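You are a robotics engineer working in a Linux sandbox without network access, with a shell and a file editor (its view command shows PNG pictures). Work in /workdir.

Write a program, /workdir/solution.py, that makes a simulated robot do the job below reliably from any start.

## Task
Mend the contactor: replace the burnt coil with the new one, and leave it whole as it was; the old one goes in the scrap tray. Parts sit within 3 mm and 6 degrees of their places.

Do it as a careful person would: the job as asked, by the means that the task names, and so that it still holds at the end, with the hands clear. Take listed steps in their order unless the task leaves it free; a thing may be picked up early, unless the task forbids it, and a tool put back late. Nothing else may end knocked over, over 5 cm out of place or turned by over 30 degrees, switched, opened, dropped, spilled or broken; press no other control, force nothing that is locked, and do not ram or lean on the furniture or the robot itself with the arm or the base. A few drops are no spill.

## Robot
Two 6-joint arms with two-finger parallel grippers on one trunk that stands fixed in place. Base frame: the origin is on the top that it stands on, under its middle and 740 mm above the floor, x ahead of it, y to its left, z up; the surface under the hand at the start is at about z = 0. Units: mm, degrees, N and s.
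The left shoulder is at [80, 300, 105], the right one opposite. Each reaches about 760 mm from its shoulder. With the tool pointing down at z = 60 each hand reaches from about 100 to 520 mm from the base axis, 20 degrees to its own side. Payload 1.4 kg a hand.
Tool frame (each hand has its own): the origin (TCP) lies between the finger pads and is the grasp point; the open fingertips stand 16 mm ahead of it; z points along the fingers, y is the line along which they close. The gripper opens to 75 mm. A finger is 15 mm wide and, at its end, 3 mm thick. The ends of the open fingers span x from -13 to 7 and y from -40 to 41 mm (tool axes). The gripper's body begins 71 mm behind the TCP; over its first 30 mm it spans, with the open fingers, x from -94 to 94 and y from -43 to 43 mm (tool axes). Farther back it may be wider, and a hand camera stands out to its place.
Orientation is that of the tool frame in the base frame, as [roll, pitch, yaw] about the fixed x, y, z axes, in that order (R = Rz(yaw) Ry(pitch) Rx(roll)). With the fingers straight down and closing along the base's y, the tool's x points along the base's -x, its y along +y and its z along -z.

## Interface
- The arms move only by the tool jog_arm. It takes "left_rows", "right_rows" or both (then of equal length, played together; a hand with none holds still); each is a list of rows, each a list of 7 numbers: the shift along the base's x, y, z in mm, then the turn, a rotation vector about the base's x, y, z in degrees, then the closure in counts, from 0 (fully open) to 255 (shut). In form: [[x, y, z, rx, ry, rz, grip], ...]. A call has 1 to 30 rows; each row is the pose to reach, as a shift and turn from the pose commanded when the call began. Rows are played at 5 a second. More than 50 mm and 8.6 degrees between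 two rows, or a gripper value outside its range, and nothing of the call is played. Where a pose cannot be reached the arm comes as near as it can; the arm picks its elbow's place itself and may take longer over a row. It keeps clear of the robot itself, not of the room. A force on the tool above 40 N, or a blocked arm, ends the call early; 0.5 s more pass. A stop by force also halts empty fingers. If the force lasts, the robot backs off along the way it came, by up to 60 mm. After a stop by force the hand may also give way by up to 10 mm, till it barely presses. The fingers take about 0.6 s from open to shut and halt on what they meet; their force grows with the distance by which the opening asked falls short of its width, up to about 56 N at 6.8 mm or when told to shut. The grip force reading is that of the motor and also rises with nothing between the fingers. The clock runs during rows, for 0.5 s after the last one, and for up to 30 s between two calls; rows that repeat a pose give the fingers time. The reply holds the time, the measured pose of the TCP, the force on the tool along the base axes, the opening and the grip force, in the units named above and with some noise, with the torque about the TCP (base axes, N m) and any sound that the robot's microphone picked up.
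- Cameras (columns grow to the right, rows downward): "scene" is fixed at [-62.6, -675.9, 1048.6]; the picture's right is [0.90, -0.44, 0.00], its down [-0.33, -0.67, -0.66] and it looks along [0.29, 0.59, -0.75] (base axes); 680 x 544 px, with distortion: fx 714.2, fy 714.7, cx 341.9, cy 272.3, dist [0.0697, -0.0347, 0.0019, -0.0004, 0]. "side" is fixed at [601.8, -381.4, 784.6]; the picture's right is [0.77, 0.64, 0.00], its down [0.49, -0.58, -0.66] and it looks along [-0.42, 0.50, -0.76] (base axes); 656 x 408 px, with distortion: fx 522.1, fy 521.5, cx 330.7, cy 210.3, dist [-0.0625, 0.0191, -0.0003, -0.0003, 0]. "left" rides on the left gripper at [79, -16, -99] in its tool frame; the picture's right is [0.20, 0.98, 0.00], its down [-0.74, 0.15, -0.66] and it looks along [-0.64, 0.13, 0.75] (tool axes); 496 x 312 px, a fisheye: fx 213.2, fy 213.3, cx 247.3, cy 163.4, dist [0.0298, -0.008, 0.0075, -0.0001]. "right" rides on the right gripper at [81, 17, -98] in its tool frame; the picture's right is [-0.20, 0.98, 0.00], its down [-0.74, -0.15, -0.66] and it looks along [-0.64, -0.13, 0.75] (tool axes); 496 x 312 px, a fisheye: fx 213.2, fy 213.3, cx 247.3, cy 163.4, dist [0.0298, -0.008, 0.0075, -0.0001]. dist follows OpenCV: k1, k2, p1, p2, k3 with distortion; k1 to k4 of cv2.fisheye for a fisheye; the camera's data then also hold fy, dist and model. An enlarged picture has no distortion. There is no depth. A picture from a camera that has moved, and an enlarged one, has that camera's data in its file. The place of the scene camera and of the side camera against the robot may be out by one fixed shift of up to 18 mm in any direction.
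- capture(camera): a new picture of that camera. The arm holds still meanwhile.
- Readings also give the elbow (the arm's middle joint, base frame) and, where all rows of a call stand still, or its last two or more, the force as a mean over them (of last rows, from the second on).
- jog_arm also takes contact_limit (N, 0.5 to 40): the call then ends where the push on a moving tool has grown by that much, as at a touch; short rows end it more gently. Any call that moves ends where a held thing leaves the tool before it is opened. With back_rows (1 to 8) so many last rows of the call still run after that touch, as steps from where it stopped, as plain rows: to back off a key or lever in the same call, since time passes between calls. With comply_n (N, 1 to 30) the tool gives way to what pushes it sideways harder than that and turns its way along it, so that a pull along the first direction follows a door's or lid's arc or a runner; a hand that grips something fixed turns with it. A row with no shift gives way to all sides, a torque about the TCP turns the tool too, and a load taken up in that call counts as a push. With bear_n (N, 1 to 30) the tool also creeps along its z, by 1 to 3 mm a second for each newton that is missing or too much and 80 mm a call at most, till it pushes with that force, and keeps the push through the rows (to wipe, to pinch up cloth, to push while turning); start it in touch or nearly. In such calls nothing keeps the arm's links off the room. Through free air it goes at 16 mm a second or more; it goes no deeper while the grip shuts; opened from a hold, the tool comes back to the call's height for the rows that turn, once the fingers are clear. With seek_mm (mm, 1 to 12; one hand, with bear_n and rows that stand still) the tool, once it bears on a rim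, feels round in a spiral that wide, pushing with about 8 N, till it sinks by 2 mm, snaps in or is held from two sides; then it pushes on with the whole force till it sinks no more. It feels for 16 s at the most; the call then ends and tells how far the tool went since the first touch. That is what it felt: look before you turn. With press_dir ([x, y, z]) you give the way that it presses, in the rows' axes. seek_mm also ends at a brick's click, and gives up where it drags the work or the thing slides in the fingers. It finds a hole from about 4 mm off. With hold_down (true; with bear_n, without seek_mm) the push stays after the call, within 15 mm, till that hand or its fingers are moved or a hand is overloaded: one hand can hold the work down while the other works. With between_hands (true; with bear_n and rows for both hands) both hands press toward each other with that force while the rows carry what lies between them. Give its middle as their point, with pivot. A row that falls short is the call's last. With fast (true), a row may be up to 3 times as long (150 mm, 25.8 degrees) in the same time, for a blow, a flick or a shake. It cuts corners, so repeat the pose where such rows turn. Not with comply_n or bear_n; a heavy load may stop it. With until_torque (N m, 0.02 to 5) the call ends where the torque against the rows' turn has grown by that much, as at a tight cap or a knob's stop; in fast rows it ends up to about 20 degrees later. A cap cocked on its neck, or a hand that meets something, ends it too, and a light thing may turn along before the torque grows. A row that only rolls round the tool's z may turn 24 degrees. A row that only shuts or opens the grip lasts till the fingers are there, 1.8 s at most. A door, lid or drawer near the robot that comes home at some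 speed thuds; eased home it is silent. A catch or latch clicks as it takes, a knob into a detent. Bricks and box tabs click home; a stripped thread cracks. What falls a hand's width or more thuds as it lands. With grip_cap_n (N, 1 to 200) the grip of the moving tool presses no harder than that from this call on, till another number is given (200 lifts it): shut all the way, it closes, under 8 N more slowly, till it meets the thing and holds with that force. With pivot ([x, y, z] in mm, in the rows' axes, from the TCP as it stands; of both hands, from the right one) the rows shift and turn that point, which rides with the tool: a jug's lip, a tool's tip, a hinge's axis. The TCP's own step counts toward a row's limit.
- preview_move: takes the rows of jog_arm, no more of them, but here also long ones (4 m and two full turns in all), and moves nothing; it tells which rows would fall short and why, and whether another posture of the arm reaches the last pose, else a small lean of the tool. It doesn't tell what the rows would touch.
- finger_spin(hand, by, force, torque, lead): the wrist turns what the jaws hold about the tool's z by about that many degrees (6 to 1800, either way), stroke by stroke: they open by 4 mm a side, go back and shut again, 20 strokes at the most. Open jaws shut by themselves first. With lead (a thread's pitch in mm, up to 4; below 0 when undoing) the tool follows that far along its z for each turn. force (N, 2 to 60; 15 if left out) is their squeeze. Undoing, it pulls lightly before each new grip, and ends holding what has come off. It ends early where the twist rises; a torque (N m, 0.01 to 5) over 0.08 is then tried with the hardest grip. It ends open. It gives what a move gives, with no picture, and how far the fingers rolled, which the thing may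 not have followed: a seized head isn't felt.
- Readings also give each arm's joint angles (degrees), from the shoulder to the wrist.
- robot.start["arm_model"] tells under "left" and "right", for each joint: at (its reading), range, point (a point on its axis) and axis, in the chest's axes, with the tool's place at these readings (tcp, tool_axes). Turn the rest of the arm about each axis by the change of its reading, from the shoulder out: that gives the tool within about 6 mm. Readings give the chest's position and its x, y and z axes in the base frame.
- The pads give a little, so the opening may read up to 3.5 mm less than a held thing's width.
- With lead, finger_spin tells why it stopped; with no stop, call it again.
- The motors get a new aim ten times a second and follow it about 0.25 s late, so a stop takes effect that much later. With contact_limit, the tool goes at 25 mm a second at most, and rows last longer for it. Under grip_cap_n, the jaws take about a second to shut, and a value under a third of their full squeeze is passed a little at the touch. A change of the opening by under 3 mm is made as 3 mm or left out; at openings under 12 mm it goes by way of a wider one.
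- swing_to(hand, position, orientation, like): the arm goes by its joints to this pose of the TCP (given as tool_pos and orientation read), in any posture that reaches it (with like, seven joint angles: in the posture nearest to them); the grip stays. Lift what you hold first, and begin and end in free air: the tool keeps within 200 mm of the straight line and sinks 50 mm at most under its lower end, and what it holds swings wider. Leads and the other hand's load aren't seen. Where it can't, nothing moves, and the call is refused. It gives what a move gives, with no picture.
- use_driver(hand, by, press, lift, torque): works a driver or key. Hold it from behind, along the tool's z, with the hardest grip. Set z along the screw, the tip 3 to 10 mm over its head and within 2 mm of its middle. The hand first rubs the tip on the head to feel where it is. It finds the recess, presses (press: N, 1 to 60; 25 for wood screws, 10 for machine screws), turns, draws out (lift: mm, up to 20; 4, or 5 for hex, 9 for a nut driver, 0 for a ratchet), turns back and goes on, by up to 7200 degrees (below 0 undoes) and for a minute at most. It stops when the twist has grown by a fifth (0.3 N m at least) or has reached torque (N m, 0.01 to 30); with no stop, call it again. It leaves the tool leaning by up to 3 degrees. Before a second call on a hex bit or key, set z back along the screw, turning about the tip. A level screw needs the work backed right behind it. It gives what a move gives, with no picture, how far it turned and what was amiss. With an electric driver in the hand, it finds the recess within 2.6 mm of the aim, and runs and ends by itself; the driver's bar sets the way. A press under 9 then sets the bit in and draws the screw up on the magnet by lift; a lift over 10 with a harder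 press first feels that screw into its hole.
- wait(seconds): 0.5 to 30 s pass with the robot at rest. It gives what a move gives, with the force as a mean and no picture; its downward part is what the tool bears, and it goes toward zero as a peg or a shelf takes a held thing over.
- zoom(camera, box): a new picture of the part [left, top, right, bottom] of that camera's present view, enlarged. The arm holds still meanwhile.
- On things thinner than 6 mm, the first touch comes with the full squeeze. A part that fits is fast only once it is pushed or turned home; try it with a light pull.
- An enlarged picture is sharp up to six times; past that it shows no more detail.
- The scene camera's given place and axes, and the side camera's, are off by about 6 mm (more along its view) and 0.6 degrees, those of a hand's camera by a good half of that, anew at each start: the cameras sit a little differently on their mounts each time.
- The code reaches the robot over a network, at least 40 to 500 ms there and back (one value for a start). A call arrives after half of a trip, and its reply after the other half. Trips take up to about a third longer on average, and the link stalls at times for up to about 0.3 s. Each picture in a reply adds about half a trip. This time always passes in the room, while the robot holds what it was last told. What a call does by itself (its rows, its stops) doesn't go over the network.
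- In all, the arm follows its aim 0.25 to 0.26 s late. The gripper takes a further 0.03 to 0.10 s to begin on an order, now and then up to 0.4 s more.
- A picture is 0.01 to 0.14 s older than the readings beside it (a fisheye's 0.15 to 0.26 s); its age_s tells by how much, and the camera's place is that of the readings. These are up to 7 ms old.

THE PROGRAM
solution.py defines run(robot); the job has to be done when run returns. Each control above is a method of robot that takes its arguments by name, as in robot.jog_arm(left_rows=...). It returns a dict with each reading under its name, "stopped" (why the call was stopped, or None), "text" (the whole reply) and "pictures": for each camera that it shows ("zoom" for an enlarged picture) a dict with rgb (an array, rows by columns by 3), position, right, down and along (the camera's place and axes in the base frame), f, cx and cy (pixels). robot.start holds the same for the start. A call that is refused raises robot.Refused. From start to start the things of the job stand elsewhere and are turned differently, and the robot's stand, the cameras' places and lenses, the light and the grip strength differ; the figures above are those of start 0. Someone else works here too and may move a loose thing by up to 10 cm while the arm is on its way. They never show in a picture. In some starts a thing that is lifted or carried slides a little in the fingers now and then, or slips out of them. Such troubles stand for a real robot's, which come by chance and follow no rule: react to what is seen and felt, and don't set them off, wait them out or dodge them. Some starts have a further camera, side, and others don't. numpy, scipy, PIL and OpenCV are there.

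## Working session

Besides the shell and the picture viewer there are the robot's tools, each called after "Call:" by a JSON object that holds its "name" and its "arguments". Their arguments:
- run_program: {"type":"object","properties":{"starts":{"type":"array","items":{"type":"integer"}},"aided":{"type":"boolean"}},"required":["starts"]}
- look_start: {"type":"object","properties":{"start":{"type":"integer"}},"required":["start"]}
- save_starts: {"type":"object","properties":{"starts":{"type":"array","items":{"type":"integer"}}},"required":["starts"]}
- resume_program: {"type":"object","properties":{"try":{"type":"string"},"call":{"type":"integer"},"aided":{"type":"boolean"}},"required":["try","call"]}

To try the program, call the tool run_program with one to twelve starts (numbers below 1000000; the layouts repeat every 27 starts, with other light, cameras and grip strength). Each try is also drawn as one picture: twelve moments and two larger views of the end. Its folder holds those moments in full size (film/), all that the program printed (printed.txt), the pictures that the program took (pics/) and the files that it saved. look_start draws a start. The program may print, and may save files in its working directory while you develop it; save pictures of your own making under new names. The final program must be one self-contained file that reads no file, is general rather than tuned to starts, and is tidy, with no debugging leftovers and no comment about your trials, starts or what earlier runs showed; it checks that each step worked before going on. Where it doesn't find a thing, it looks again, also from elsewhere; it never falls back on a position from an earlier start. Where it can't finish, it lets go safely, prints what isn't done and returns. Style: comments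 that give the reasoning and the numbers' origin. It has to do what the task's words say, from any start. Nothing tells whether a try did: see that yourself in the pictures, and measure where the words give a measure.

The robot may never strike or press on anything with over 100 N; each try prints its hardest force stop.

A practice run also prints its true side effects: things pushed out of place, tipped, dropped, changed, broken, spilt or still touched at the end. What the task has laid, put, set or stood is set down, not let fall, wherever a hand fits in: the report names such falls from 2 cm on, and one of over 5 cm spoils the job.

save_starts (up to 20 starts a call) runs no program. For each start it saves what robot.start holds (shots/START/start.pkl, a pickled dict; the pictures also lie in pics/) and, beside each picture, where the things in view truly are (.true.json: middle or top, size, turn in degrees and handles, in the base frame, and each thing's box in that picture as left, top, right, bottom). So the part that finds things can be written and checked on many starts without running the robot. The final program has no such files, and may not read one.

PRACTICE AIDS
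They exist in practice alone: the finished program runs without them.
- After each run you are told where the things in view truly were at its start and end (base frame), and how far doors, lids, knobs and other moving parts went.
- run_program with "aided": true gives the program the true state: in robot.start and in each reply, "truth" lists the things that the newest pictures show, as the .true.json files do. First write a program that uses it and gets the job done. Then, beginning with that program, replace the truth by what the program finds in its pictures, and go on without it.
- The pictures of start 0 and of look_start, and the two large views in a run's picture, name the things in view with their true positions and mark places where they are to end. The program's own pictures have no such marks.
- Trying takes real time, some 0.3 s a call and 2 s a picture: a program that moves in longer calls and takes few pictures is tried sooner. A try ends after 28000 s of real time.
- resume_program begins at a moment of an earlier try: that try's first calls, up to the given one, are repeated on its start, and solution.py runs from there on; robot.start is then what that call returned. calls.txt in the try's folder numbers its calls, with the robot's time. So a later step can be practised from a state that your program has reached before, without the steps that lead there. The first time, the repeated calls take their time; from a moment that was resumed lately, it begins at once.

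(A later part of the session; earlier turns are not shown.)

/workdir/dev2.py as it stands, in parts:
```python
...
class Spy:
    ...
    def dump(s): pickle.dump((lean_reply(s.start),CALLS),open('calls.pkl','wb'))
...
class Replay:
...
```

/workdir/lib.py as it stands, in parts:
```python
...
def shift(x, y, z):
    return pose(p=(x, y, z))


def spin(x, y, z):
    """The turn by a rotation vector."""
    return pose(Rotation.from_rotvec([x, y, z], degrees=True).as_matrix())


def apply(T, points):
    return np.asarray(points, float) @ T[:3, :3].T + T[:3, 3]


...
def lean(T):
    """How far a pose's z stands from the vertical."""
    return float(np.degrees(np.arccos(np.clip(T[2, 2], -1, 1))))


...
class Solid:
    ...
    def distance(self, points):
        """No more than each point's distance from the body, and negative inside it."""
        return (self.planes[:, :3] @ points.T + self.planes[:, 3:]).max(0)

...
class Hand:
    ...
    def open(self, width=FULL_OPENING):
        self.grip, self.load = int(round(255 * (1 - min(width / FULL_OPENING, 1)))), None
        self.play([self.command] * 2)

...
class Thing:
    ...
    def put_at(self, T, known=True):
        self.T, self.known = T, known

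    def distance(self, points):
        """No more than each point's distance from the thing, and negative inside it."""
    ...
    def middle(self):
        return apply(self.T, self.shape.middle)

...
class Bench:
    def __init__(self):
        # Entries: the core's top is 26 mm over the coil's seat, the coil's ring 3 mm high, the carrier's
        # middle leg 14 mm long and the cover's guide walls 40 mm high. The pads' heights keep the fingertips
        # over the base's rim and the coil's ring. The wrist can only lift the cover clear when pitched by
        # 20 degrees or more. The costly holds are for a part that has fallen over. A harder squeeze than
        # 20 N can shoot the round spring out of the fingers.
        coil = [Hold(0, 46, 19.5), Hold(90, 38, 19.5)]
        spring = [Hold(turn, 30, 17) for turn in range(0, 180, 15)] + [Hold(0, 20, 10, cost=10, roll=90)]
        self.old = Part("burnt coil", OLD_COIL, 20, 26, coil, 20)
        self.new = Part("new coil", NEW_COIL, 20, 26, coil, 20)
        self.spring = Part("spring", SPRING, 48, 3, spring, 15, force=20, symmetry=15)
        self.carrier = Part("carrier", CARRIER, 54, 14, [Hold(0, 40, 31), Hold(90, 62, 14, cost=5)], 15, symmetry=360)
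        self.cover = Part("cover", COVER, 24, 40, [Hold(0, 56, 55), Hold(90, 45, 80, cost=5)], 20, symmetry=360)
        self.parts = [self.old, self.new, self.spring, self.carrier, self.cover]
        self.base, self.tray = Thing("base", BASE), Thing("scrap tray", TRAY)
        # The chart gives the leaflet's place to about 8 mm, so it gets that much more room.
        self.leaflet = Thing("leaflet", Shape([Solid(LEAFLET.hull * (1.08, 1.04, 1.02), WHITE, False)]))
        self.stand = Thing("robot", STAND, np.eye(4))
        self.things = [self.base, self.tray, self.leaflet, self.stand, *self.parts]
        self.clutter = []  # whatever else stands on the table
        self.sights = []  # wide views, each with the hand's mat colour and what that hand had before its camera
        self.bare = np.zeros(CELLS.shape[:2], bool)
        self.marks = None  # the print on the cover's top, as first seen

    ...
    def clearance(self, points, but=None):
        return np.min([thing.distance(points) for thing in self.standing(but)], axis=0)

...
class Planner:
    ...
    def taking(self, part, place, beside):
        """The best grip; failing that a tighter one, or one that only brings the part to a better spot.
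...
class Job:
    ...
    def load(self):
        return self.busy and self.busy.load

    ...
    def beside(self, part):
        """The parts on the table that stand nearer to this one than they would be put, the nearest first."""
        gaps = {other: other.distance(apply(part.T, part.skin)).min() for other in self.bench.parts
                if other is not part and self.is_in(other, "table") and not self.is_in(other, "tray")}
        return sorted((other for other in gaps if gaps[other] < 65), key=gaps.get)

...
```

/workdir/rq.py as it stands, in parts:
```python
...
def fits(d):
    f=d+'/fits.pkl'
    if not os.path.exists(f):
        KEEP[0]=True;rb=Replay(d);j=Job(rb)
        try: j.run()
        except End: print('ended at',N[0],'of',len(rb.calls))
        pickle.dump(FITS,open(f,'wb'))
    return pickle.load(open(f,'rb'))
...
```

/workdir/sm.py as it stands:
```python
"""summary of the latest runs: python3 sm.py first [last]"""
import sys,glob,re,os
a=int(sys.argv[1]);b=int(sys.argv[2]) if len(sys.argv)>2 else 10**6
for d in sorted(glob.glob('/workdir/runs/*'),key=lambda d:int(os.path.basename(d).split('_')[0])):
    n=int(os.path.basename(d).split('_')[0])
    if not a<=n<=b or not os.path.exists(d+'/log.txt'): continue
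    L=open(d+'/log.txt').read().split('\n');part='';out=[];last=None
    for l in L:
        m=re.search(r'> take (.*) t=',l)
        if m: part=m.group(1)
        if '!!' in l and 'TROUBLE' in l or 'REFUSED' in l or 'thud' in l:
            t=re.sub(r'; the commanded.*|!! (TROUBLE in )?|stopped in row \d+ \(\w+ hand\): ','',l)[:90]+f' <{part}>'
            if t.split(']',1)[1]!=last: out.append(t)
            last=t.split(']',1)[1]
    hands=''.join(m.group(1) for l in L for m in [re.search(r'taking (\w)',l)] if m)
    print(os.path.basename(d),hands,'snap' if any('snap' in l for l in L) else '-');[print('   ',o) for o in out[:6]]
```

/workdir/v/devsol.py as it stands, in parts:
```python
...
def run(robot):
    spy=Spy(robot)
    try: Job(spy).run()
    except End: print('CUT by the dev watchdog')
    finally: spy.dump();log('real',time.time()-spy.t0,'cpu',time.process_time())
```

```bash
cd /workdir && cat > t71.py <<'E'
import sys,time;from dev2 import *
S=pickle.load(open('v/st115.pkl','rb'))
class R: start=S['start']
seed=int(sys.argv[1]);rng=np.random.default_rng(seed)
j=Job(R);b=j.bench
for t in b.things: t.put_at(*S['T'][t.name])
b.bare=S['bare']
for h,e in zip(j.hands,S['err']): h.error=e
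home={'new coil':shift(250,200,0),'spring':shift(214,-140,0),'carrier':shift(358,436,0),'cover':shift(357,292,0)}
t0=time.time();n=0;bad=0
while time.time()-t0<500:
    for p in b.parts[1:]: p.put_at(home[p.name])
    p=b.parts[rng.integers(1,5)]
    ob=[b.base,b.base,b.tray,b.new,b.cover][rng.integers(5)]
    if ob is p: continue
    k=0 if rng.random()<.4 else rng.integers(len(p.rests))
    T=spin(0,0,rng.uniform(0,360))@p.rests[k];a=rng.uniform(0,2*np.pi);gap=rng.uniform(0,12)
    for r in np.arange(220,0,-1.):
        TT=shift(ob.middle[0]+r*np.cos(a),ob.middle[1]+r*np.sin(a),0)@T
        if ob.distance(apply(TT,p.skin)).min()<gap: break
    p.put_at(TT)
    if b.clearance(apply(TT,p.skin),but=p).min()<-1.5: continue
    n+=1
    try: r=j.planner.taking(p,'seat',j.beside(p));res='ok' if r[0] is p else 'moves '+r[0].name
    except Trouble: res='NONE';bad+=1
    if res!='ok': print(p.name,'lean',round(lean(TT)),'rest',k,'by',ob.name,'gap',round(gap),'at',TT[:2,3].round(),'a',round(np.degrees(a)),res,flush=True)
print(n,bad)
E
python3 t71.py 1 > v/o1.txt & python3 t71.py 2 > v/o2.txt; wait; tail -n1 v/o1.txt v/o2.txt; cat v/o1.txt v/o2.txt | grep NONE | awk '{$NF="";print}' | sed 's/ gap.*//' | sort | uniq -c | sort -rn; cat v/o1.txt v/o2.txt | grep -c moves
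```

```text
==> v/o1.txt <==
102 2

==> v/o2.txt <==
112 4
      2 spring lean 90 rest 6 by scrap tray
      2 spring lean 90 rest 2 by scrap tray
      1 new coil lean 90 rest 3 by scrap tray
      1 carrier lean 90 rest 5 by base
19
```

```bash
cd /workdir && cp lib.py v/lib37.py
```

```text
(no output)
```

Call:
{"name": "run_program", "arguments": {"starts": [115,120,121,122,123,124,125,126,127,135,136,137]}}

```text
start 115: the program ran to its end; ended at 924 s after 534 calls; force stops 0; side effects: none; picture: runs/037_start115/film.png
truly, at the start (base frame, mm): new coil middle [330.0, 143.0, 16.0], turned -21.0 degrees; contactor cover middle [350.0, 30.0, 69.0], turned -90.0 degrees; scrap tray top [377.0, -206.0, 3.0], turned -105.0 degrees; scrap tray middle [377.0, -206.0, 18.0], turned -105.0 degrees; green coil middle [200.0, -430.0, 25.0], turned 9.0 degrees; leaflet middle [598.0, 86.0, 133.0], turned -94.0 degrees
truly, at the end (base frame, mm): new coil middle [351.0, 31.0, 36.0], turned -91.0 degrees; return spring middle [351.0, 31.0, 58.0], turned -92.0 degrees; contact carrier middle [349.0, 31.0, 79.0], turned -90.0 degrees; contactor cover middle [350.0, 30.0, 69.0], turned -90.0 degrees; burnt coil middle [376.0, -207.0, 20.0], turned -59.0 degrees; scrap tray top [377.0, -206.0, 3.0], turned -105.0 degrees; green coil middle [200.0, -430.0, 25.0], turned 9.0 degrees; scrap tray middle [377.0, -206.0, 18.0], turned -105.0 degrees
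The contactor is mended, and the burnt coil is in the scrap tray.

start 120: the program ran to its end; ended at 845 s after 415 calls; force stops 0; side effects: none; picture: runs/037_start120/film.png
truly, at the start (base frame, mm): new coil middle [324.0, 111.0, 16.0], turned 159.0 degrees; contactor cover middle [300.0, -20.0, 69.0], turned -90.0 degrees; scrap tray top [243.0, -325.0, 3.0], turned -105.0 degrees; scrap tray middle [243.0, -325.0, 18.0], turned -105.0 degrees; leaflet middle [541.0, -9.0, 133.0], turned -92.0 degrees; green coil middle [150.0, -480.0, 25.0], turned 9.0 degrees
truly, at the end (base frame, mm): new coil middle [300.0, -19.0, 36.0], turned 90.0 degrees; contact carrier middle [299.0, -20.0, 79.0], turned -90.0 degrees; contactor cover middle [300.0, -20.0, 69.0], turned -90.0 degrees; burnt coil middle [242.0, -323.0, 20.0], turned -178.0 degrees; scrap tray top [243.0, -325.0, 3.0], turned -105.0 degrees; green coil middle [150.0, -480.0, 25.0], turned 9.0 degrees; scrap tray middle [243.0, -325.0, 18.0], turned -105.0 degrees
The contactor is mended, and the burnt coil is in the scrap tray.

start 121: the program ran to its end; ended at 625 s after 377 calls; force stops 0; side effects: none; picture: runs/037_start121/film.png
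truly, at the start (base frame, mm): new coil middle [437.0, 80.0, 16.0], turned 6.0 degrees; contactor cover middle [350.0, 80.0, 69.0], turned -90.0 degrees; scrap tray top [298.0, -142.0, 3.0], turned -67.0 degrees; scrap tray middle [298.0, -142.0, 18.0], turned -67.0 degrees; green coil middle [200.0, -380.0, 25.0], turned 9.0 degrees; leaflet middle [615.0, 168.0, 133.0], turned -91.0 degrees
truly, at the end (base frame, mm): new coil middle [351.0, 79.0, 36.0], turned -90.0 degrees; contactor cover middle [350.0, 80.0, 69.0], turned -90.0 degrees; burnt coil middle [297.0, -141.0, 20.0], turned -149.0 degrees; scrap tray top [298.0, -142.0, 3.0], turned -67.0 degrees; green coil middle [200.0, -380.0, 25.0], turned 9.0 degrees; scrap tray middle [298.0, -142.0, 18.0], turned -67.0 degrees
The contactor is mended, and the burnt coil is in the scrap tray.

start 122: the program ran to its end; ended at 1108 s after 578 calls; force stops 0; side effects: none; picture: runs/037_start122/film.png
truly, at the start (base frame, mm): new coil middle [324.0, 183.0, 16.0], turned -94.0 degrees; contactor cover middle [350.0, 30.0, 69.0], turned -90.0 degrees; scrap tray top [279.0, -242.0, 3.0], turned -80.0 degrees; scrap tray middle [279.0, -242.0, 18.0], turned -80.0 degrees; leaflet middle [584.0, 129.0, 133.0], turned -104.0 degrees; green coil middle [200.0, -430.0, 25.0], turned 9.0 degrees
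truly, at the end (base frame, mm): new coil middle [351.0, 31.0, 36.0], turned -90.0 degrees; return spring middle [351.0, 31.0, 58.0], turned -107.0 degrees; contact carrier middle [351.0, 30.0, 79.0], turned -90.0 degrees; contactor cover middle [350.0, 30.0, 69.0], turned -90.0 degrees; burnt coil middle [281.0, -242.0, 20.0], turned -150.0 degrees; scrap tray top [279.0, -242.0, 3.0], turned -80.0 degrees; green coil middle [200.0, -430.0, 25.0], turned 9.0 degrees; scrap tray middle [279.0, -242.0, 18.0], turned -80.0 degrees
The contactor is mended, and the burnt coil is in the scrap tray.

start 123: the program ran to its end; ended at 1219 s after 650 calls; force stops 0; side effects: none; picture: runs/037_start123/film.png
truly, at the start (base frame, mm): new coil middle [273.0, 35.0, 16.0], turned 122.0 degrees; contactor cover middle [350.0, -70.0, 69.0], turned -90.0 degrees; scrap tray top [317.0, -212.0, 3.0], turned -88.0 degrees; scrap tray middle [317.0, -212.0, 18.0], turned -88.0 degrees; leaflet middle [589.0, -162.0, 133.0], turned -86.0 degrees; green coil middle [200.0, -530.0, 25.0], turned 9.0 degrees
truly, at the end (base frame, mm): new coil middle [351.0, -69.0, 36.0], turned 90.0 degrees; return spring middle [351.0, -70.0, 58.0], turned -87.0 degrees; contact carrier middle [349.0, -70.0, 79.0], turned -90.0 degrees; contactor cover middle [118.0, 37.0, 28.0], turned 131.0 degrees; burnt coil middle [318.0, -212.0, 20.0], turned -59.0 degrees; scrap tray top [317.0, -212.0, 3.0], turned -88.0 degrees; green coil middle [200.0, -530.0, 25.0], turned 9.0 degrees; scrap tray middle [317.0, -212.0, 18.0], turned -88.0 degrees
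Giving up (no hand can get at the cover). Not done: cover into its seat.

start 124: the program ran to its end; ended at 635 s after 351 calls; force stops 0; side effects: none; picture: runs/037_start124/film.png
truly, at the start (base frame, mm): new coil middle [357.0, 138.0, 16.0], turned -105.0 degrees; contactor cover middle [350.0, -20.0, 69.0], turned -90.0 degrees; scrap tray top [464.0, -321.0, 3.0], turned -126.0 degrees; scrap tray middle [464.0, -321.0, 18.0], turned -126.0 degrees; leaflet middle [540.0, 108.0, 133.0], turned -85.0 degrees; green coil middle [200.0, -480.0, 25.0], turned 9.0 degrees
truly, at the end (base frame, mm): new coil middle [351.0, -20.0, 36.0], turned -90.0 degrees; contactor cover middle [350.0, -20.0, 69.0], turned -90.0 degrees; burnt coil middle [464.0, -322.0, 20.0], turned -89.0 degrees; scrap tray top [464.0, -321.0, 3.0], turned -126.0 degrees; green coil middle [200.0, -480.0, 25.0], turned 9.0 degrees; scrap tray middle [464.0, -321.0, 18.0], turned -126.0 degrees
The contactor is mended, and the burnt coil is in the scrap tray.

start 125: the program ran to its end; ended at 1432 s after 1001 calls; force stops 0; side effects: none; picture: runs/037_start125/film.png
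truly, at the start (base frame, mm): new coil middle [322.0, 100.0, 16.0], turned 112.0 degrees; contactor cover middle [350.0, -20.0, 69.0], turned -90.0 degrees; scrap tray top [311.0, -299.0, 3.0], turned -69.0 degrees; scrap tray middle [311.0, -299.0, 18.0], turned -69.0 degrees; leaflet middle [532.0, 43.0, 133.0], turned -93.0 degrees; green coil middle [200.0, -480.0, 25.0], turned 9.0 degrees
truly, at the end (base frame, mm): new coil middle [381.0, -494.0, 16.0], turned -119.0 degrees; return spring middle [332.0, -140.0, 10.0], turned -58.0 degrees; contact carrier middle [413.0, 96.0, 22.0], turned 176.0 degrees; contactor cover middle [170.0, 70.0, 45.0], turned 2.0 degrees; burnt coil middle [310.0, -300.0, 20.0], turned -59.0 degrees; scrap tray top [311.0, -299.0, 3.0], turned -69.0 degrees; green coil middle [200.0, -480.0, 25.0], turned 9.0 degrees; scrap tray middle [311.0, -299.0, 18.0], turned -69.0 degrees
CUT by the dev watchdog

start 126: the program ran to its end; ended at 615 s after 346 calls; force stops 0; side effects: none; picture: runs/037_start126/film.png
truly, at the start (base frame, mm): new coil middle [369.0, 79.0, 16.0], turned -155.0 degrees; contactor cover middle [350.0, -20.0, 69.0], turned -90.0 degrees; scrap tray top [312.0, -243.0, 3.0], turned -56.0 degrees; scrap tray middle [312.0, -243.0, 18.0], turned -56.0 degrees; leaflet middle [606.0, -134.0, 133.0], turned -92.0 degrees; green coil middle [200.0, -480.0, 25.0], turned 9.0 degrees
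truly, at the end (base frame, mm): new coil middle [351.0, -19.0, 36.0], turned -90.0 degrees; return spring middle [351.0, -20.0, 58.0], turned -89.0 degrees; contact carrier middle [350.0, -21.0, 79.0], turned -90.0 degrees; contactor cover middle [350.0, -20.0, 69.0], turned -91.0 degrees; burnt coil middle [310.0, -244.0, 20.0], turned -63.0 degrees; scrap tray top [312.0, -243.0, 3.0], turned -56.0 degrees; green coil middle [200.0, -480.0, 25.0], turned 9.0 degrees; scrap tray middle [312.0, -243.0, 18.0], turned -56.0 degrees
The contactor is mended, and the burnt coil is in the scrap tray.

start 127: the program ran to its end; ended at 611 s after 350 calls; force stops 0; side effects: none; picture: runs/037_start127/film.png
truly, at the start (base frame, mm): new coil middle [221.0, 170.0, 16.0], turned -17.0 degrees; contactor cover middle [300.0, 80.0, 69.0], turned -90.0 degrees; scrap tray top [339.0, -93.0, 3.0], turned -74.0 degrees; scrap tray middle [339.0, -93.0, 18.0], turned -74.0 degrees; green coil middle [150.0, -380.0, 25.0], turned 9.0 degrees; leaflet middle [526.0, 46.0, 133.0], turned -91.0 degrees
truly, at the end (base frame, mm): new coil middle [301.0, 79.0, 36.0], turned -90.0 degrees; return spring middle [300.0, 79.0, 58.0], turned -94.0 degrees; contactor cover middle [300.0, 80.0, 69.0], turned -90.0 degrees; burnt coil middle [338.0, -89.0, 20.0], turned -147.0 degrees; scrap tray top [339.0, -93.0, 3.0], turned -74.0 degrees; green coil middle [150.0, -380.0, 25.0], turned 9.0 degrees
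The contactor is mended, and the burnt coil is in the scrap tray.

start 135: the program ran to its end; ended at 562 s after 348 calls; force stops 0; side effects: none; picture: runs/037_start135/film.png
truly, at the start (base frame, mm): new coil middle [371.0, 173.0, 16.0], turned 78.0 degrees; contactor cover middle [300.0, 80.0, 69.0], turned -90.0 degrees; scrap tray top [285.0, -127.0, 3.0], turned -109.0 degrees; scrap tray middle [285.0, -127.0, 18.0], turned -109.0 degrees; leaflet middle [567.0, 107.0, 133.0], turned -88.0 degrees
truly, at the end (base frame, mm): new coil middle [301.0, 79.0, 36.0], turned 90.0 degrees; return spring middle [301.0, 79.0, 58.0], turned -97.0 degrees; contactor cover middle [300.0, 80.0, 69.0], turned -90.0 degrees; burnt coil middle [283.0, -127.0, 20.0], turned -149.0 degrees; scrap tray top [285.0, -127.0, 3.0], turned -109.0 degrees; green coil middle [150.0, -380.0, 25.0], turned 9.0 degrees; scrap tray middle [285.0, -127.0, 18.0], turned -109.0 degrees
The contactor is mended, and the burnt coil is in the scrap tray.

start 136: the program ran to its end; ended at 657 s after 340 calls; force stops 0; side effects: none; picture: runs/037_start136/film.png
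truly, at the start (base frame, mm): new coil middle [133.0, -31.0, 16.0], turned 52.0 degrees; contactor cover middle [250.0, -20.0, 69.0], turned -90.0 degrees; scrap tray top [269.0, -176.0, 3.0], turned -88.0 degrees; scrap tray middle [269.0, -176.0, 18.0], turned -88.0 degrees; leaflet middle [485.0, -103.0, 133.0], turned -88.0 degrees; green coil middle [100.0, -480.0, 25.0], turned 9.0 degrees
truly, at the end (base frame, mm): new coil middle [250.0, -21.0, 36.0], turned -90.0 degrees; return spring middle [250.0, -21.0, 58.0], turned -87.0 degrees; contactor cover middle [250.0, -20.0, 69.0], turned -90.0 degrees; burnt coil middle [268.0, -176.0, 20.0], turned -61.0 degrees; scrap tray top [269.0, -176.0, 3.0], turned -88.0 degrees; green coil middle [100.0, -480.0, 25.0], turned 9.0 degrees; scrap tray middle [269.0, -176.0, 18.0], turned -88.0 degrees
The contactor is mended, and the burnt coil is in the scrap tray.

start 137: the program ran to its end; ended at 665 s after 408 calls; force stops 0; side effects: none; picture: runs/037_start137/film.png
truly, at the start (base frame, mm): new coil middle [449.0, 88.0, 16.0], turned 144.0 degrees; contactor cover middle [350.0, 80.0, 69.0], turned -90.0 degrees; scrap tray top [263.0, -184.0, 3.0], turned -90.0 degrees; scrap tray middle [263.0, -184.0, 18.0], turned -90.0 degrees; green coil middle [200.0, -380.0, 25.0], turned 9.0 degrees; leaflet middle [603.0, 7.0, 133.0], turned -90.0 degrees
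truly, at the end (base frame, mm): new coil middle [351.0, 79.0, 36.0], turned 90.0 degrees; contact carrier middle [349.0, 81.0, 79.0], turned -90.0 degrees; contactor cover middle [350.0, 80.0, 69.0], turned -90.0 degrees; scrap tray top [263.0, -184.0, 3.0], turned -90.0 degrees; green coil middle [200.0, -380.0, 25.0], turned 9.0 degrees; scrap tray middle [263.0, -184.0, 18.0], turned -90.0 degrees
The contactor is mended, and the burnt coil is in the scrap tray.
```

```bash
cd /workdir && python3 sm.py 37; grep -E "> (take|find)|leaving|taking|TROUBLE" runs/037_start125/log.txt | cut -c1-150 | head -90
```

```text
037_start120 rlrrrrrlr snap
037_start124 rrrrlrrr snap
037_start137 lllllllllll snap
037_start127 llllrllll snap
037_start115 lllrrllllllll snap
037_start125 rlrrllrrrrr -
    [88] carry: the held thing left the tool <carrier table>
    [203] carry: the held thing left the tool <new coil seat>
    [386] insert: the new coil stops short of its seat <new coil seat>
037_start135 lllllllll snap
037_start123 rrrrrrrrrrrrrlrrrrrr -
    [354] jog_arm the held thing left the tool <cover seat>
    [354] carry: the held thing left the tool <cover seat>
    [371] taking: no hand can get at the cover <cover seat>
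    [447] take: the fingers met something beside the cover <cover seat>
    [565] jog_arm the held thing left the tool <cover seat>
    [565] carry: the held thing left the tool <cover seat>
037_start136 rrlrrlrr snap
037_start126 lrrrlrrl snap
037_start121 lllllrllll snap
037_start122 llrllrlrll snap
    [100] carry: the held thing left the tool <carrier table>
[31] > find scrap tray t=72.4
[39] > find new coil t=95.2
[44] > take cover table t=106.0
[44]   taking right cover q=[ 46.  22.  88.  56. 105.  45.] grasp=[ -6.   0.  59.   0. -20.   0.] w=56 (60, 95, 75)
[59]   leaving table [166.  76.   0.   0.   0.  90.] q=[ 72.  18.  99.  46.  84. -17.] hold=[ -6.    0.2  59.5   0.1 -20.9   0.7]
[74] > take carrier table t=164.5
[74]   taking left carrier q=[ 49.  30.  73.  63. 101.  47.] grasp=[ -5.   0.  36.   0. -15.   0.] w=40 (45, 30, 60)
[87]   leaving table [382. 388.   0.   0.   0.   0.] q=[-15.   8. 116.  41.  87. -14.] hold=[ -6.5  -0.   36.2   0.4 -14.8   0.2]
[88] !! TROUBLE in carry: stopped in row 16 (left hand): the held thing left the tool; the commanded pose is now the measured one
[91] > find carrier t=204.9
[131] > take spring table t=302.2
[131]   taking right spring q=[43. 26. 84. 58. 98. 29.] grasp=[ -5.  -1.  22.   2. -15.  15.] w=30 (30, 25, 50)
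[143]   leaving table [ 334. -140.    0.    0.    0.   30.] q=[ 30.  11. 115.  42.  86. -15.] hold=[ -5.6  -1.4  24.9   2.4 -14.6  15.9]
[160] > take burnt coil tray t=363.9
[160]   taking right burnt coil q=[41. 35. 76. 66. 94. 43.] grasp=[-5.  0. 25.  0. -5.  0.] w=46 (35, 55, 66)
[173]   leaving tray [ 309. -306.    5.    0.    0.   30.] q=[  3.   5. 121.  52.  89. -27.] hold=[-4.3  0.  25.9 -0.2 -4.9  0.1]
[188] > take new coil seat t=408.8
[188]   taking left new coil q=[ 41.  10. 115.  43. 108.  60.] grasp=[ -6.   0.  24.   0. -20.   0.] w=46 (35, 20, 66)
[202]   leaving seat [353. -23.  20.   0.   0.  -1.] q=[ 51.  29.  85.  50. 105.  48.] hold=[ -5.9  -0.1  24.9   0.2 -20.1   0.2]
[203] !! TROUBLE in carry: stopped in row 8 (left hand): the held thing left the tool; the commanded pose is now the measured one
[206] > find new coil t=442.8
[209] > take new coil seat t=442.8
[209]   taking left new coil q=[ 46.  33.  91.  72. 102. -33.] grasp=[  0.   7.  18. -54. -54. -78.] w=38 (45, 15, 58)
[225]   leaving table [ 238. -155.   14.   36.    0.    0.] q=[ 68.  31.  88.  27.  79. -18.] hold=[ -0.4   8.   18.6 -53.5 -54.9 -77. ]
[242] > find new coil t=504.7
[246] > take new coil seat t=504.7
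[246]   taking right new coil q=[ 36.   5. 123.  53.  91.  37.] grasp=[-4.  0. 26.  0. -0.  0.] w=46 (35, 15, 66)
[258]   leaving seat [353. -23.  20.   0.   0.  -1.] q=[40. 38. 70. 72. 91. 41.] hold=[-4.8 -0.1 26.6  0.1 -0.1  0.1]
[280] > take new coil seat t=567.6
[280]   taking right new coil q=[ 46.  24.  92.  51. 105.  45.] grasp=[ -6.   0.  24.   0. -20.   0.] w=46 (35, 55, 66)
[290]   leaving seat [353. -23.  20.   0.   0.  -1.] q=[ 46.  23.  94.  49. 107.  46.] hold=[ -8.6   0.1  24.3  -0.3 -21.3  -0. ]
[386] !! TROUBLE in insert: the new coil stops short of its seat
[388]   leaving seat [353. -23.  20.   0.   0.  -1.] q=[ 47.  23.  96.  46. 107.  45.] hold=[ -6.8  -0.1  23.5   0.1 -22.8   0.3]
[490] !! TROUBLE in insert: the new coil stops short of its seat
[492]   leaving table [ 382. -476.    0.    0.    0.  -60.] q=[-24.  15. 112.  35. 103.  33.] hold=[ -7.4   0.   23.7   0.9 -22.7   0.9]
[509] > take new coil seat t=846.9
[509]   taking right new coil q=[-30.  32.  86.  64.  92.  31.] grasp=[-4.  0. 26.  0. -0.  0.] w=46 (35, 10, 66)
[525]   leaving seat [353. -23.  20.   0.   0.  -1.] q=[39. 40. 70. 72. 90. 41.] hold=[-3.1 -0.1 24.4  0.5  0.5  0.1]
[593] > take new coil seat t=953.5
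[593]   taking right new coil q=[ 46.  25.  92.  51. 105.  45.] grasp=[ -6.   0.  24.   0. -20.   0.] w=46 (35, 50, 66)
[606]   leaving seat [353. -23.  20.   0.   0.  -1.] q=[ 47.  25.  92.  52. 108.  47.] hold=[ -9.3   0.4  26.   -2.5 -21.4  -0.8]
[708] !! TROUBLE in insert: the new coil stops short of its seat
[710]   leaving seat [353. -23.  20.   0.   0.  -1.] q=[ 47.  24.  94.  49. 109.  47.] hold=[ -8.3   0.2  25.5  -1.7 -22.6  -0.5]
[779] > take new coil seat t=1172.9
[779]   taking right new coil q=[ 46.  26.  90.  53. 107.  45.] grasp=[ -6.   0.  24.   0. -20.   0.] w=46 (35, 55, 66)
[801]   leaving seat [353. -23.  20.   0.   0.  -1.] q=[ 45.  24.  93.  50. 103.  45.] hold=[ -8.   -0.1  24.2   1.3 -18.5  -0.3]
[887] !! TROUBLE in insert: the new coil stops short of its seat
[889]   leaving seat [353. -23.  20.   0.   0.  -1.] q=[ 45.  23.  94.  49. 104.  45.] hold=[ -7.1   0.1  24.6   1.2 -20.    0.1]
[983] !! TROUBLE in insert: the new coil stops short of its seat
[985]   leaving table [ 382. -500.    0.    0.    0.  -30.] q=[-31.  17. 109.  34.  90.  -1.] hold=[ -7.6  -0.1  24.4   1.2 -21.6   0.4]
```

View /workdir/runs/037_start125/film.png

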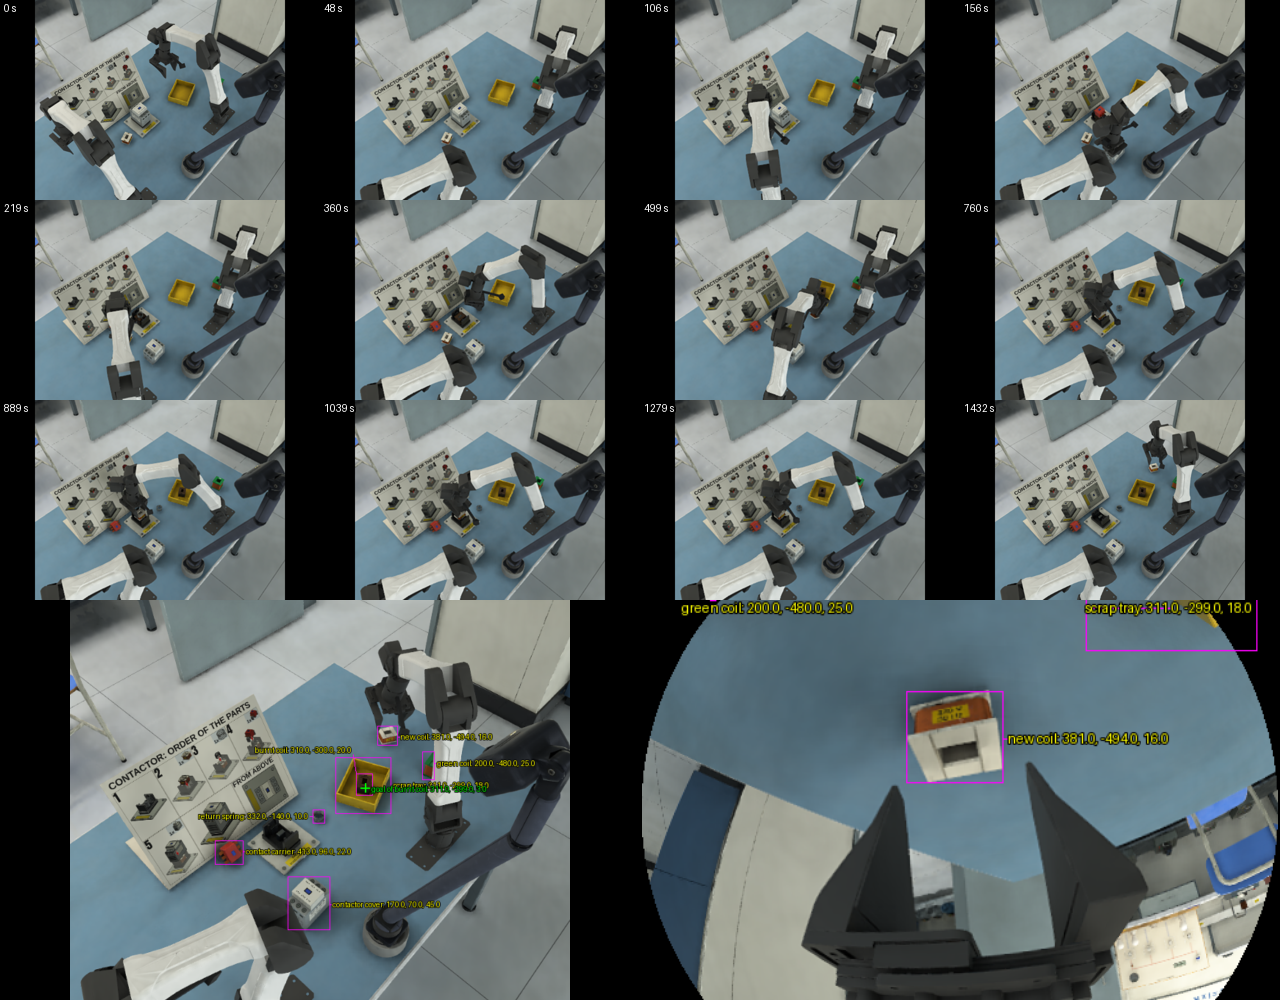

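```bash
cd /workdir && cat src/b_models.py | sed -n 1,112p; awk -F'[][]' '($2>=206 && $2<=212) || ($2>=240 && $2<=250)' runs/037_start125/log.txt | grep NEW_COIL | cut -c1-120
```

```text
# ----------------------------------------------------------------------------------------------
# The things of the job. Sizes are measured from enlarged pictures of the parts (to about 0.3 mm);
# colours are how they look in even light. Each part's origin is the middle of its foot, z up, and
# x runs as in the contactor, whose fault label lies towards -x.
# ----------------------------------------------------------------------------------------------

MAT = (105, 150, 185)
PLATE, YELLOW, BLACK, GREY, WHITE = (205, 205, 205), (225, 205, 60), (58, 58, 62), (160, 168, 178), (235, 235, 232)
IRON, RED, COPPER, BLUE, FINGER = (85, 95, 105), (215, 65, 60), (175, 85, 35), (60, 80, 220), (70, 70, 72)
STEEL, TAB = (140, 144, 148), (150, 35, 15)  # the carrier's copper tabs mirror its red block
WIRES = (78, 96, 108)  # the spring from afar, where its wire, its shade and the mat run together
PRINT = 0.05  # a label is a very thin solid
TRAY_FLOOR = 5


def base_solids():
    """The bolted plate with the housing's lower half: rim, two guide walls, the fixed core."""
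    solids = [block((-75, 60), both(65), (0, 8), PLATE, top=1.5),
              block((-70, -52), both(40), (8, 8 + PRINT), YELLOW),
              block(both(41.7), both(27.5), (8, 20), BLACK),
              block(both(6), both(10), (20, 46), IRON, top=1.5)]
    for s in (-1, 1):
        solids += [block(side(s, 39, 42), both(28), (20, 24), BLACK),
                   block(both(39), side(s, 25, 28), (20, 24), BLACK),
                   block(side(s, 32.5, 38.5), both(24.5), (20, 64), BLACK, top=2),
                   block(side(s, 24, 31), both(10), (20, 46), IRON)]
        solids += [block(side(s, 26, 32.5), side(t, 10.6, 14.6), (20, 64), BLACK, top=1.4) for t in (-1, 1)]
    return solids


def cover_solids():
    solids = [block(both(42), both(28), (0, 70), GREY, top=0.8),
              block(both(22.5), both(28), (70, 89), WHITE, top=0.8),
              block(both(5.5), both(8), (89, 89 + PRINT), BLACK)]
    for s in (-1, 1):
        solids += [block(side(s, 42, 42 + PRINT), (y - 5, y + 5), (52, 60), BLACK) for y in (-17, 0, 17)]
        solids += [disc(s * 32.5, y, 5.75, (70, 70 + PRINT), BLACK) for y in (-17, 0, 17)]
        solids += [block(both(28), side(s, 28, 28 + PRINT), (23.5, 55.5), PLATE)]
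    return solids


def carrier_solids():
    solids = [block(both(31), both(9.5), (14, 22.8), IRON),
              block(both(5.5), both(9.5), (0, 14), IRON, foot=2),
              block(both(16), both(20), (14, 46), RED, top=1.5, foot=1.5),
              block(both(3.5), both(5.8), (46, 50), BLUE)]
    for s in (-1, 1):
        solids += [block(side(s, 24, 31), both(9.5), (0, 14), IRON, foot=0.6)]
        solids += [block(side(s, 16, 27), (y - 4, y + 4), (31, 32.5), TAB) for y in (-13.5, 0, 13.5)]
    return solids


def coil_solids(bobbin, winding, label, terminal):
    a = np.radians(np.arange(25) * 15)
    solids = [block(both(19), both(23), z, bobbin) for z in ((0, 3), (25, 28))]
    solids += [Solid([(s * (12.1 + 6.5 * np.cos(t)), r * (15.2 + 6.5 * np.sin(t)), z)
                      for s in (-1, 1) for r in (-1, 1) for t in a[:7:2] for z in (3, 25)], winding)]
    solids += [block(both(6.6), both(10.6), z, 0.45 * np.array(bobbin)) for z in ((28, 28 + PRINT), (-PRINT, 0))]
    solids += [Solid([(r * np.cos(t), r * np.sin(t), z) for t in a[k:k + 2] for r in (16, 18.2) for z in (28, 31)],
                     bobbin) for k in range(24)]
    for s in (-1, 1):
        solids += [block(side(s, 18.6, 18.6 + PRINT), both(10), (9, 20), label),
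                   block(both(4), side(s, 18.2, 22), (28, 28.3), terminal)]
    return solids


def tray_solids():
    solids = [block(both(66), both(51), (0, TRAY_FLOOR), YELLOW)]
    for s in (-1, 1):
        solids += [block(side(s, 66, 70), both(55), (0, 35), YELLOW), block(both(66), side(s, 51, 55), (0, 35), YELLOW)]
    return solids


@lru_cache(maxsize=None)
def finger_shape(width):
    """Both fingers in the tool's frame at this opening. The pad's end runs from x = -7.5 to 4.6."""
    def section(s, z, thick):
        k, pad = (16 - z) / 51, width / 2 + 0.03 * (16 - z)
        front, back = 4.6 + 2.3 * k, -7.5 - 40.3 * k
        return [(front, s * pad, z), (back, s * pad, z), (front, s * (pad + thick), z),
                (back / 2, s * (pad + thick / 2), z)]
    solids = [Solid(section(s, *a) + section(s, *b), FINGER) for s in (-1, 1)
              for a, b in (((16, 3.6), (-10, 6.3)), ((-10, 6.3), (-45, 18.1)))]
    for s in (-1, 1):
        root = section(s, -45, 18.1) + section(s, -55, 23) + section(s, -66, 20)
        heel = [(-98, s * (width / 2 + y), z) for y in (2, 23) for z in (-52, -66)]
        solids += [Solid(root, FINGER), Solid([p for p in root if p[0] < 0] + heel, FINGER)]
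    solids.append(block((-94, 0), both(45), (-101, -66), FINGER, outlined=False))
    return Shape(solids, keep=lambda p: (p[:, 2] > -36) & (np.abs(p[:, 2] + 10) > 0.01))


@lru_cache(maxsize=None)
def finger_points(width):
    """Points along the fingers' edges, every 4 mm towards the tips and every 12 mm at the roots."""
    points = Shape(finger_shape(width).solids, step=4).points
    return points[(points[:, 2] > -44) | (np.arange(len(points)) % 3 == 0)]


BASE = Shape(base_solids())
COVER = Shape(cover_solids())
CARRIER = Shape(carrier_solids())
NEW_COIL = Shape(coil_solids(WHITE, COPPER, YELLOW, (200, 165, 60)))
OLD_COIL = Shape(coil_solids((115, 80, 58), (55, 52, 52), (175, 120, 55), BLACK))
SPRING = Helix(13.8, 0.95, 20, 5, 0.7, STEEL)
TRAY = Shape(tray_solids(), step=3)
WHOLE = Shape(BASE.solids + [solid.placed(shift(0, 0, 24)) for solid in COVER.solids])
LEAFLET = Shape([Solid([(x, y, z) for x, z in ((-97, 0), (97, 0), (30, 265)) for y in both(210)], WHITE, False)])
# The robot's own mast and the plates under its arms, with 10 mm to spare.
STAND = Shape([disc(0, 0, 58, (0, 90), BLACK), disc(0, 0, 40, (90, 900), BLACK)]
              + [block((10, 110), side(s, 190, 410), (0, 20), BLACK) for s in (-1, 1)], step=100)


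[207]     fit NEW_COIL q=0.30 n=699 f=324 d=[17.4  9.5  3.7 -0.5 -0.3  8.4]
[207]     fit NEW_COIL q=0.30 n=699 f=324 d=[-20.2  -9.8   1.9  -1.1   0.5   9. ]
[207]     fit NEW_COIL q=0.24 n=706 f=324 d=[18.7 -4.9  1.3  0.6 -1.4  5.9]
[207]     fit NEW_COIL q=0.28 n=720 f=324 d=[-20.2   4.7  -1.8  -0.2   1.4  -0.6]
[207]     fit NEW_COIL q=0.27 n=679 f=324 d=[  8.9   8.4 -15.4 -21.7  -5.9   7.4]
[207]     fit NEW_COIL q=0.21 n=705 f=324 d=[ -0.5   0.5 -12.5 -19.1   4.7  -1.6]
[207]     fit NEW_COIL q=0.19 n=719 f=324 d=[15.1  5.7 -4.2 -2.4 -5.4  5.6]
[207]     fit NEW_COIL q=0.34 n=689 f=324 d=[  1.5   7.  -10.7 -11.9  11.1 -12.6]
[207]     fit NEW_COIL q=0.32 n=539 f=324 d=[  1.4   1.3  -2.  -14.8  -2.8  -1.2]
[207]     fit NEW_COIL q=0.34 n=657 f=324 d=[  0.8   5.  -15.5 -16.4   5.8 -15.8]
[207]     fit NEW_COIL q=0.31 n=546 f=324 d=[  3.    3.6 -12.9 -15.9  -2.6  -2.9]
[207]     fit NEW_COIL q=0.18 n=586 f=324 d=[-14.1   8.7  -4.5  -3.8  13.1 -10.5]
[207]     fit NEW_COIL q=0.32 n=712 f=324 d=[-3.1  1.8 -1.5 -3.5 -9.7  2.2]
[207]     fit NEW_COIL q=0.37 n=551 f=324 d=[  6.1 -10.6   2.6  -5.7   1.6  -4.3]
[207]     fit NEW_COIL q=0.49 n=657 f=324 d=[ 10.   -9.6   6.6  -2.8 -25.7  -0.2]
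[207]     fit NEW_COIL q=0.48 n=655 f=324 d=[-8.1  9.6  4.7  4.1 14.3  0.1]
[207]     fit NEW_COIL q=0.29 n=623 f=324 d=[ 10.3   1.5  -0.9 -14.5  19.6 -15.5]
[207]     fit NEW_COIL q=0.36 n=689 f=324 d=[-5.5  2.4 -0.9  0.7 -9.5 -4.6]
[207]     fit NEW_COIL q=0.89 n=716 f=324 d=[-7.4  0.4 -6.4  0.6 25.2 -0.2]
[207]     fit NEW_COIL q=0.33 n=541 f=324 d=[ 15.8  12.6   0.6   2.2 -11.1  -1.5]
[208]     fit NEW_COIL q=0.73 n=705 f=722 d=[ 0.7 -1.2 -1.7  0.8  0.8  0.3]
[208]     fit NEW_COIL q=0.73 n=705 f=722 d=[ 0. -0. -0.  0.  0. -0.]
[208]     fit NEW_COIL q=0.89 n=716 f=324 d=[  1.7  19.1 -13.1  -0.6 -26.6  -0.1]
[208]     fit NEW_COIL q=0.89 n=716 f=324 d=[  4.  -19.1 -12.9   0.6  15.2  -0.1]
[208]     fit NEW_COIL q=0.54 n=687 f=324 d=[  9.  -19.2 -14.6   8.1  11.    4. ]
[208]     fit NEW_COIL q=0.87 n=540 f=324 d=[ 10.   19.5  17.    0.4 -26.5   0.1]
[208]     fit NEW_COIL q=0.42 n=737 f=324 d=[ -1.9  22.4 -11.    8.1 -21.6  -2.2]
[208]     fit NEW_COIL q=0.45 n=541 f=324 d=[ 11.5  12.5   4.9   3.6 -19.8  -1.7]
[208]     fit NEW_COIL q=0.48 n=539 f=324 d=[ -9.5  -9.    2.4 -14.2   7.2  -5.9]
[208]     fit NEW_COIL q=0.87 n=540 f=324 d=[-10.1 -19.6  15.   -0.4  15.1   0. ]
[209]     fit NEW_COIL q=0.73 n=705 f=720 d=[ 0.9 -1.6 -2.   0.8  0.8  0.2]
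[209]     fit NEW_COIL q=0.72 n=705 f=720 d=[ 0. -0. -0. -0.  0. -0.]
[212]     fit NEW_COIL q=0.60 n=318 f=681 d=[-1.6  3.2  0.5  1.7 -0.9 -0.3]
[242]     fit NEW_COIL q=0.55 n=274 f=567 d=[ 0.  -2.8 -9.4 -2.2 -0.7 -0.4]
[243]     fit NEW_COIL q=0.78 n=527 f=249 d=[-0.1 -0.8  5.7 -1.7 -0.8 -0.4]
[243]     fit NEW_COIL q=0.78 n=527 f=249 d=[ 0.1  0.8  5.7  1.7  0.8 -0.4]
[243]     fit NEW_COIL q=0.78 n=527 f=249 d=[ 1.2 -1.3  5.8  1.6  0.8 14.5]
[243]     fit NEW_COIL q=0.78 n=527 f=249 d=[-1.2  1.3  5.8 -1.6 -0.8 14.5]
[244]     fit NEW_COIL q=0.78 n=518 f=484 d=[-0.1  0.3  0.3  0.3  0.2 -0. ]
[244]     fit NEW_COIL q=0.79 n=518 f=484 d=[-0.  0.  0.  0.  0. -0.]
[244]     fit NEW_COIL q=0.79 n=528 f=249 d=[  2.2 -15.1   3.6 -18.9  -1.1  -0.1]
[244]     fit NEW_COIL q=0.76 n=526 f=249 d=[  5.8 -15.    1.8 -18.2   6.6  23.6]
[244]     fit NEW_COIL q=0.80 n=528 f=249 d=[ -5.1 -16.6   2.1 -18.5  -8.7 -23.8]
[244]     fit NEW_COIL q=0.57 n=228 f=249 d=[  2.  -12.4 -11.5  -7.1  -0.8  -2.9]
[244]     fit NEW_COIL q=0.44 n=457 f=249 d=[  4.8 -12.7   7.4  -4.9  -1.9  -0.9]
[244]     fit NEW_COIL q=0.34 n=506 f=249 d=[ -0.4  11.4  15.4  -2.4   1.1 -13.8]
[244]     fit NEW_COIL q=0.26 n=507 f=249 d=[  5.4  -2.6  -6.   11.6 -13.8   8. ]
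[244]     fit NEW_COIL q=0.52 n=633 f=249 d=[  7.8 -15.    6.6 -14.5  10.8  20.8]
[245]     fit NEW_COIL q=0.78 n=518 f=484 d=[-0.2  0.5  0.2  0.5  0.5 -0.2]
[245]     fit NEW_COIL q=0.78 n=518 f=484 d=[-0.  0.  0.  0.  0. -0.]
[245]     fit NEW_COIL q=0.93 n=343 f=249 d=[ 1.3 -3.5 -2.5  1.7 -1.3 -6.4]
[245]     fit NEW_COIL q=0.93 n=343 f=249 d=[-1.3  3.5 -2.5 -1.7  1.3 -6.4]
[245]     fit NEW_COIL q=0.93 n=343 f=249 d=[ 2.5 -0.5 -2.5  1.9 -1.  13.5]
[245]     fit NEW_COIL q=0.93 n=343 f=249 d=[-2.5  0.5 -2.5 -1.9  1.  13.5]
[245]     fit NEW_COIL q=0.52 n=520 f=249 d=[-6.4  2.5  3.1  0.6 -1.8  4.1]
[245]     fit NEW_COIL q=0.47 n=521 f=249 d=[13.6 -1.6 12.  -0.  -0.6  4.4]
[245]     fit NEW_COIL q=0.86 n=432 f=249 d=[  1.9  -1.6  -3.1   1.8  -0.4 -25.7]
[245]     fit NEW_COIL q=0.86 n=432 f=249 d=[ -1.9   1.6  -3.   -1.8   0.4 -25.7]
[246]     fit NEW_COIL q=0.85 n=343 f=508 d=[ 0.   0.6 -0.4 -0.5  0.6  0.2]
[246]     fit NEW_COIL q=0.85 n=343 f=508 d=[-0.  0.  0. -0. -0.  0.]
```

```bash
cd /workdir && cat > t72.py <<'E'
import sys;from rq import *
d,until=sys.argv[1],int(sys.argv[2])
KEEP[0]=True;rb=Replay(d,until);j=Job(rb)
try: j.run()
except End: print('ended at',N[0],'of',len(rb.calls))
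pickle.dump(FITS,open(d+'/fits.pkl','wb'))
E
timeout 570 python3 t72.py runs/037_start125 282 && python3 rq.py runs/037_start125 NEW_COIL 209p 209 211p 245p 245 246p
```

```text
ended at 282 of 1001
```

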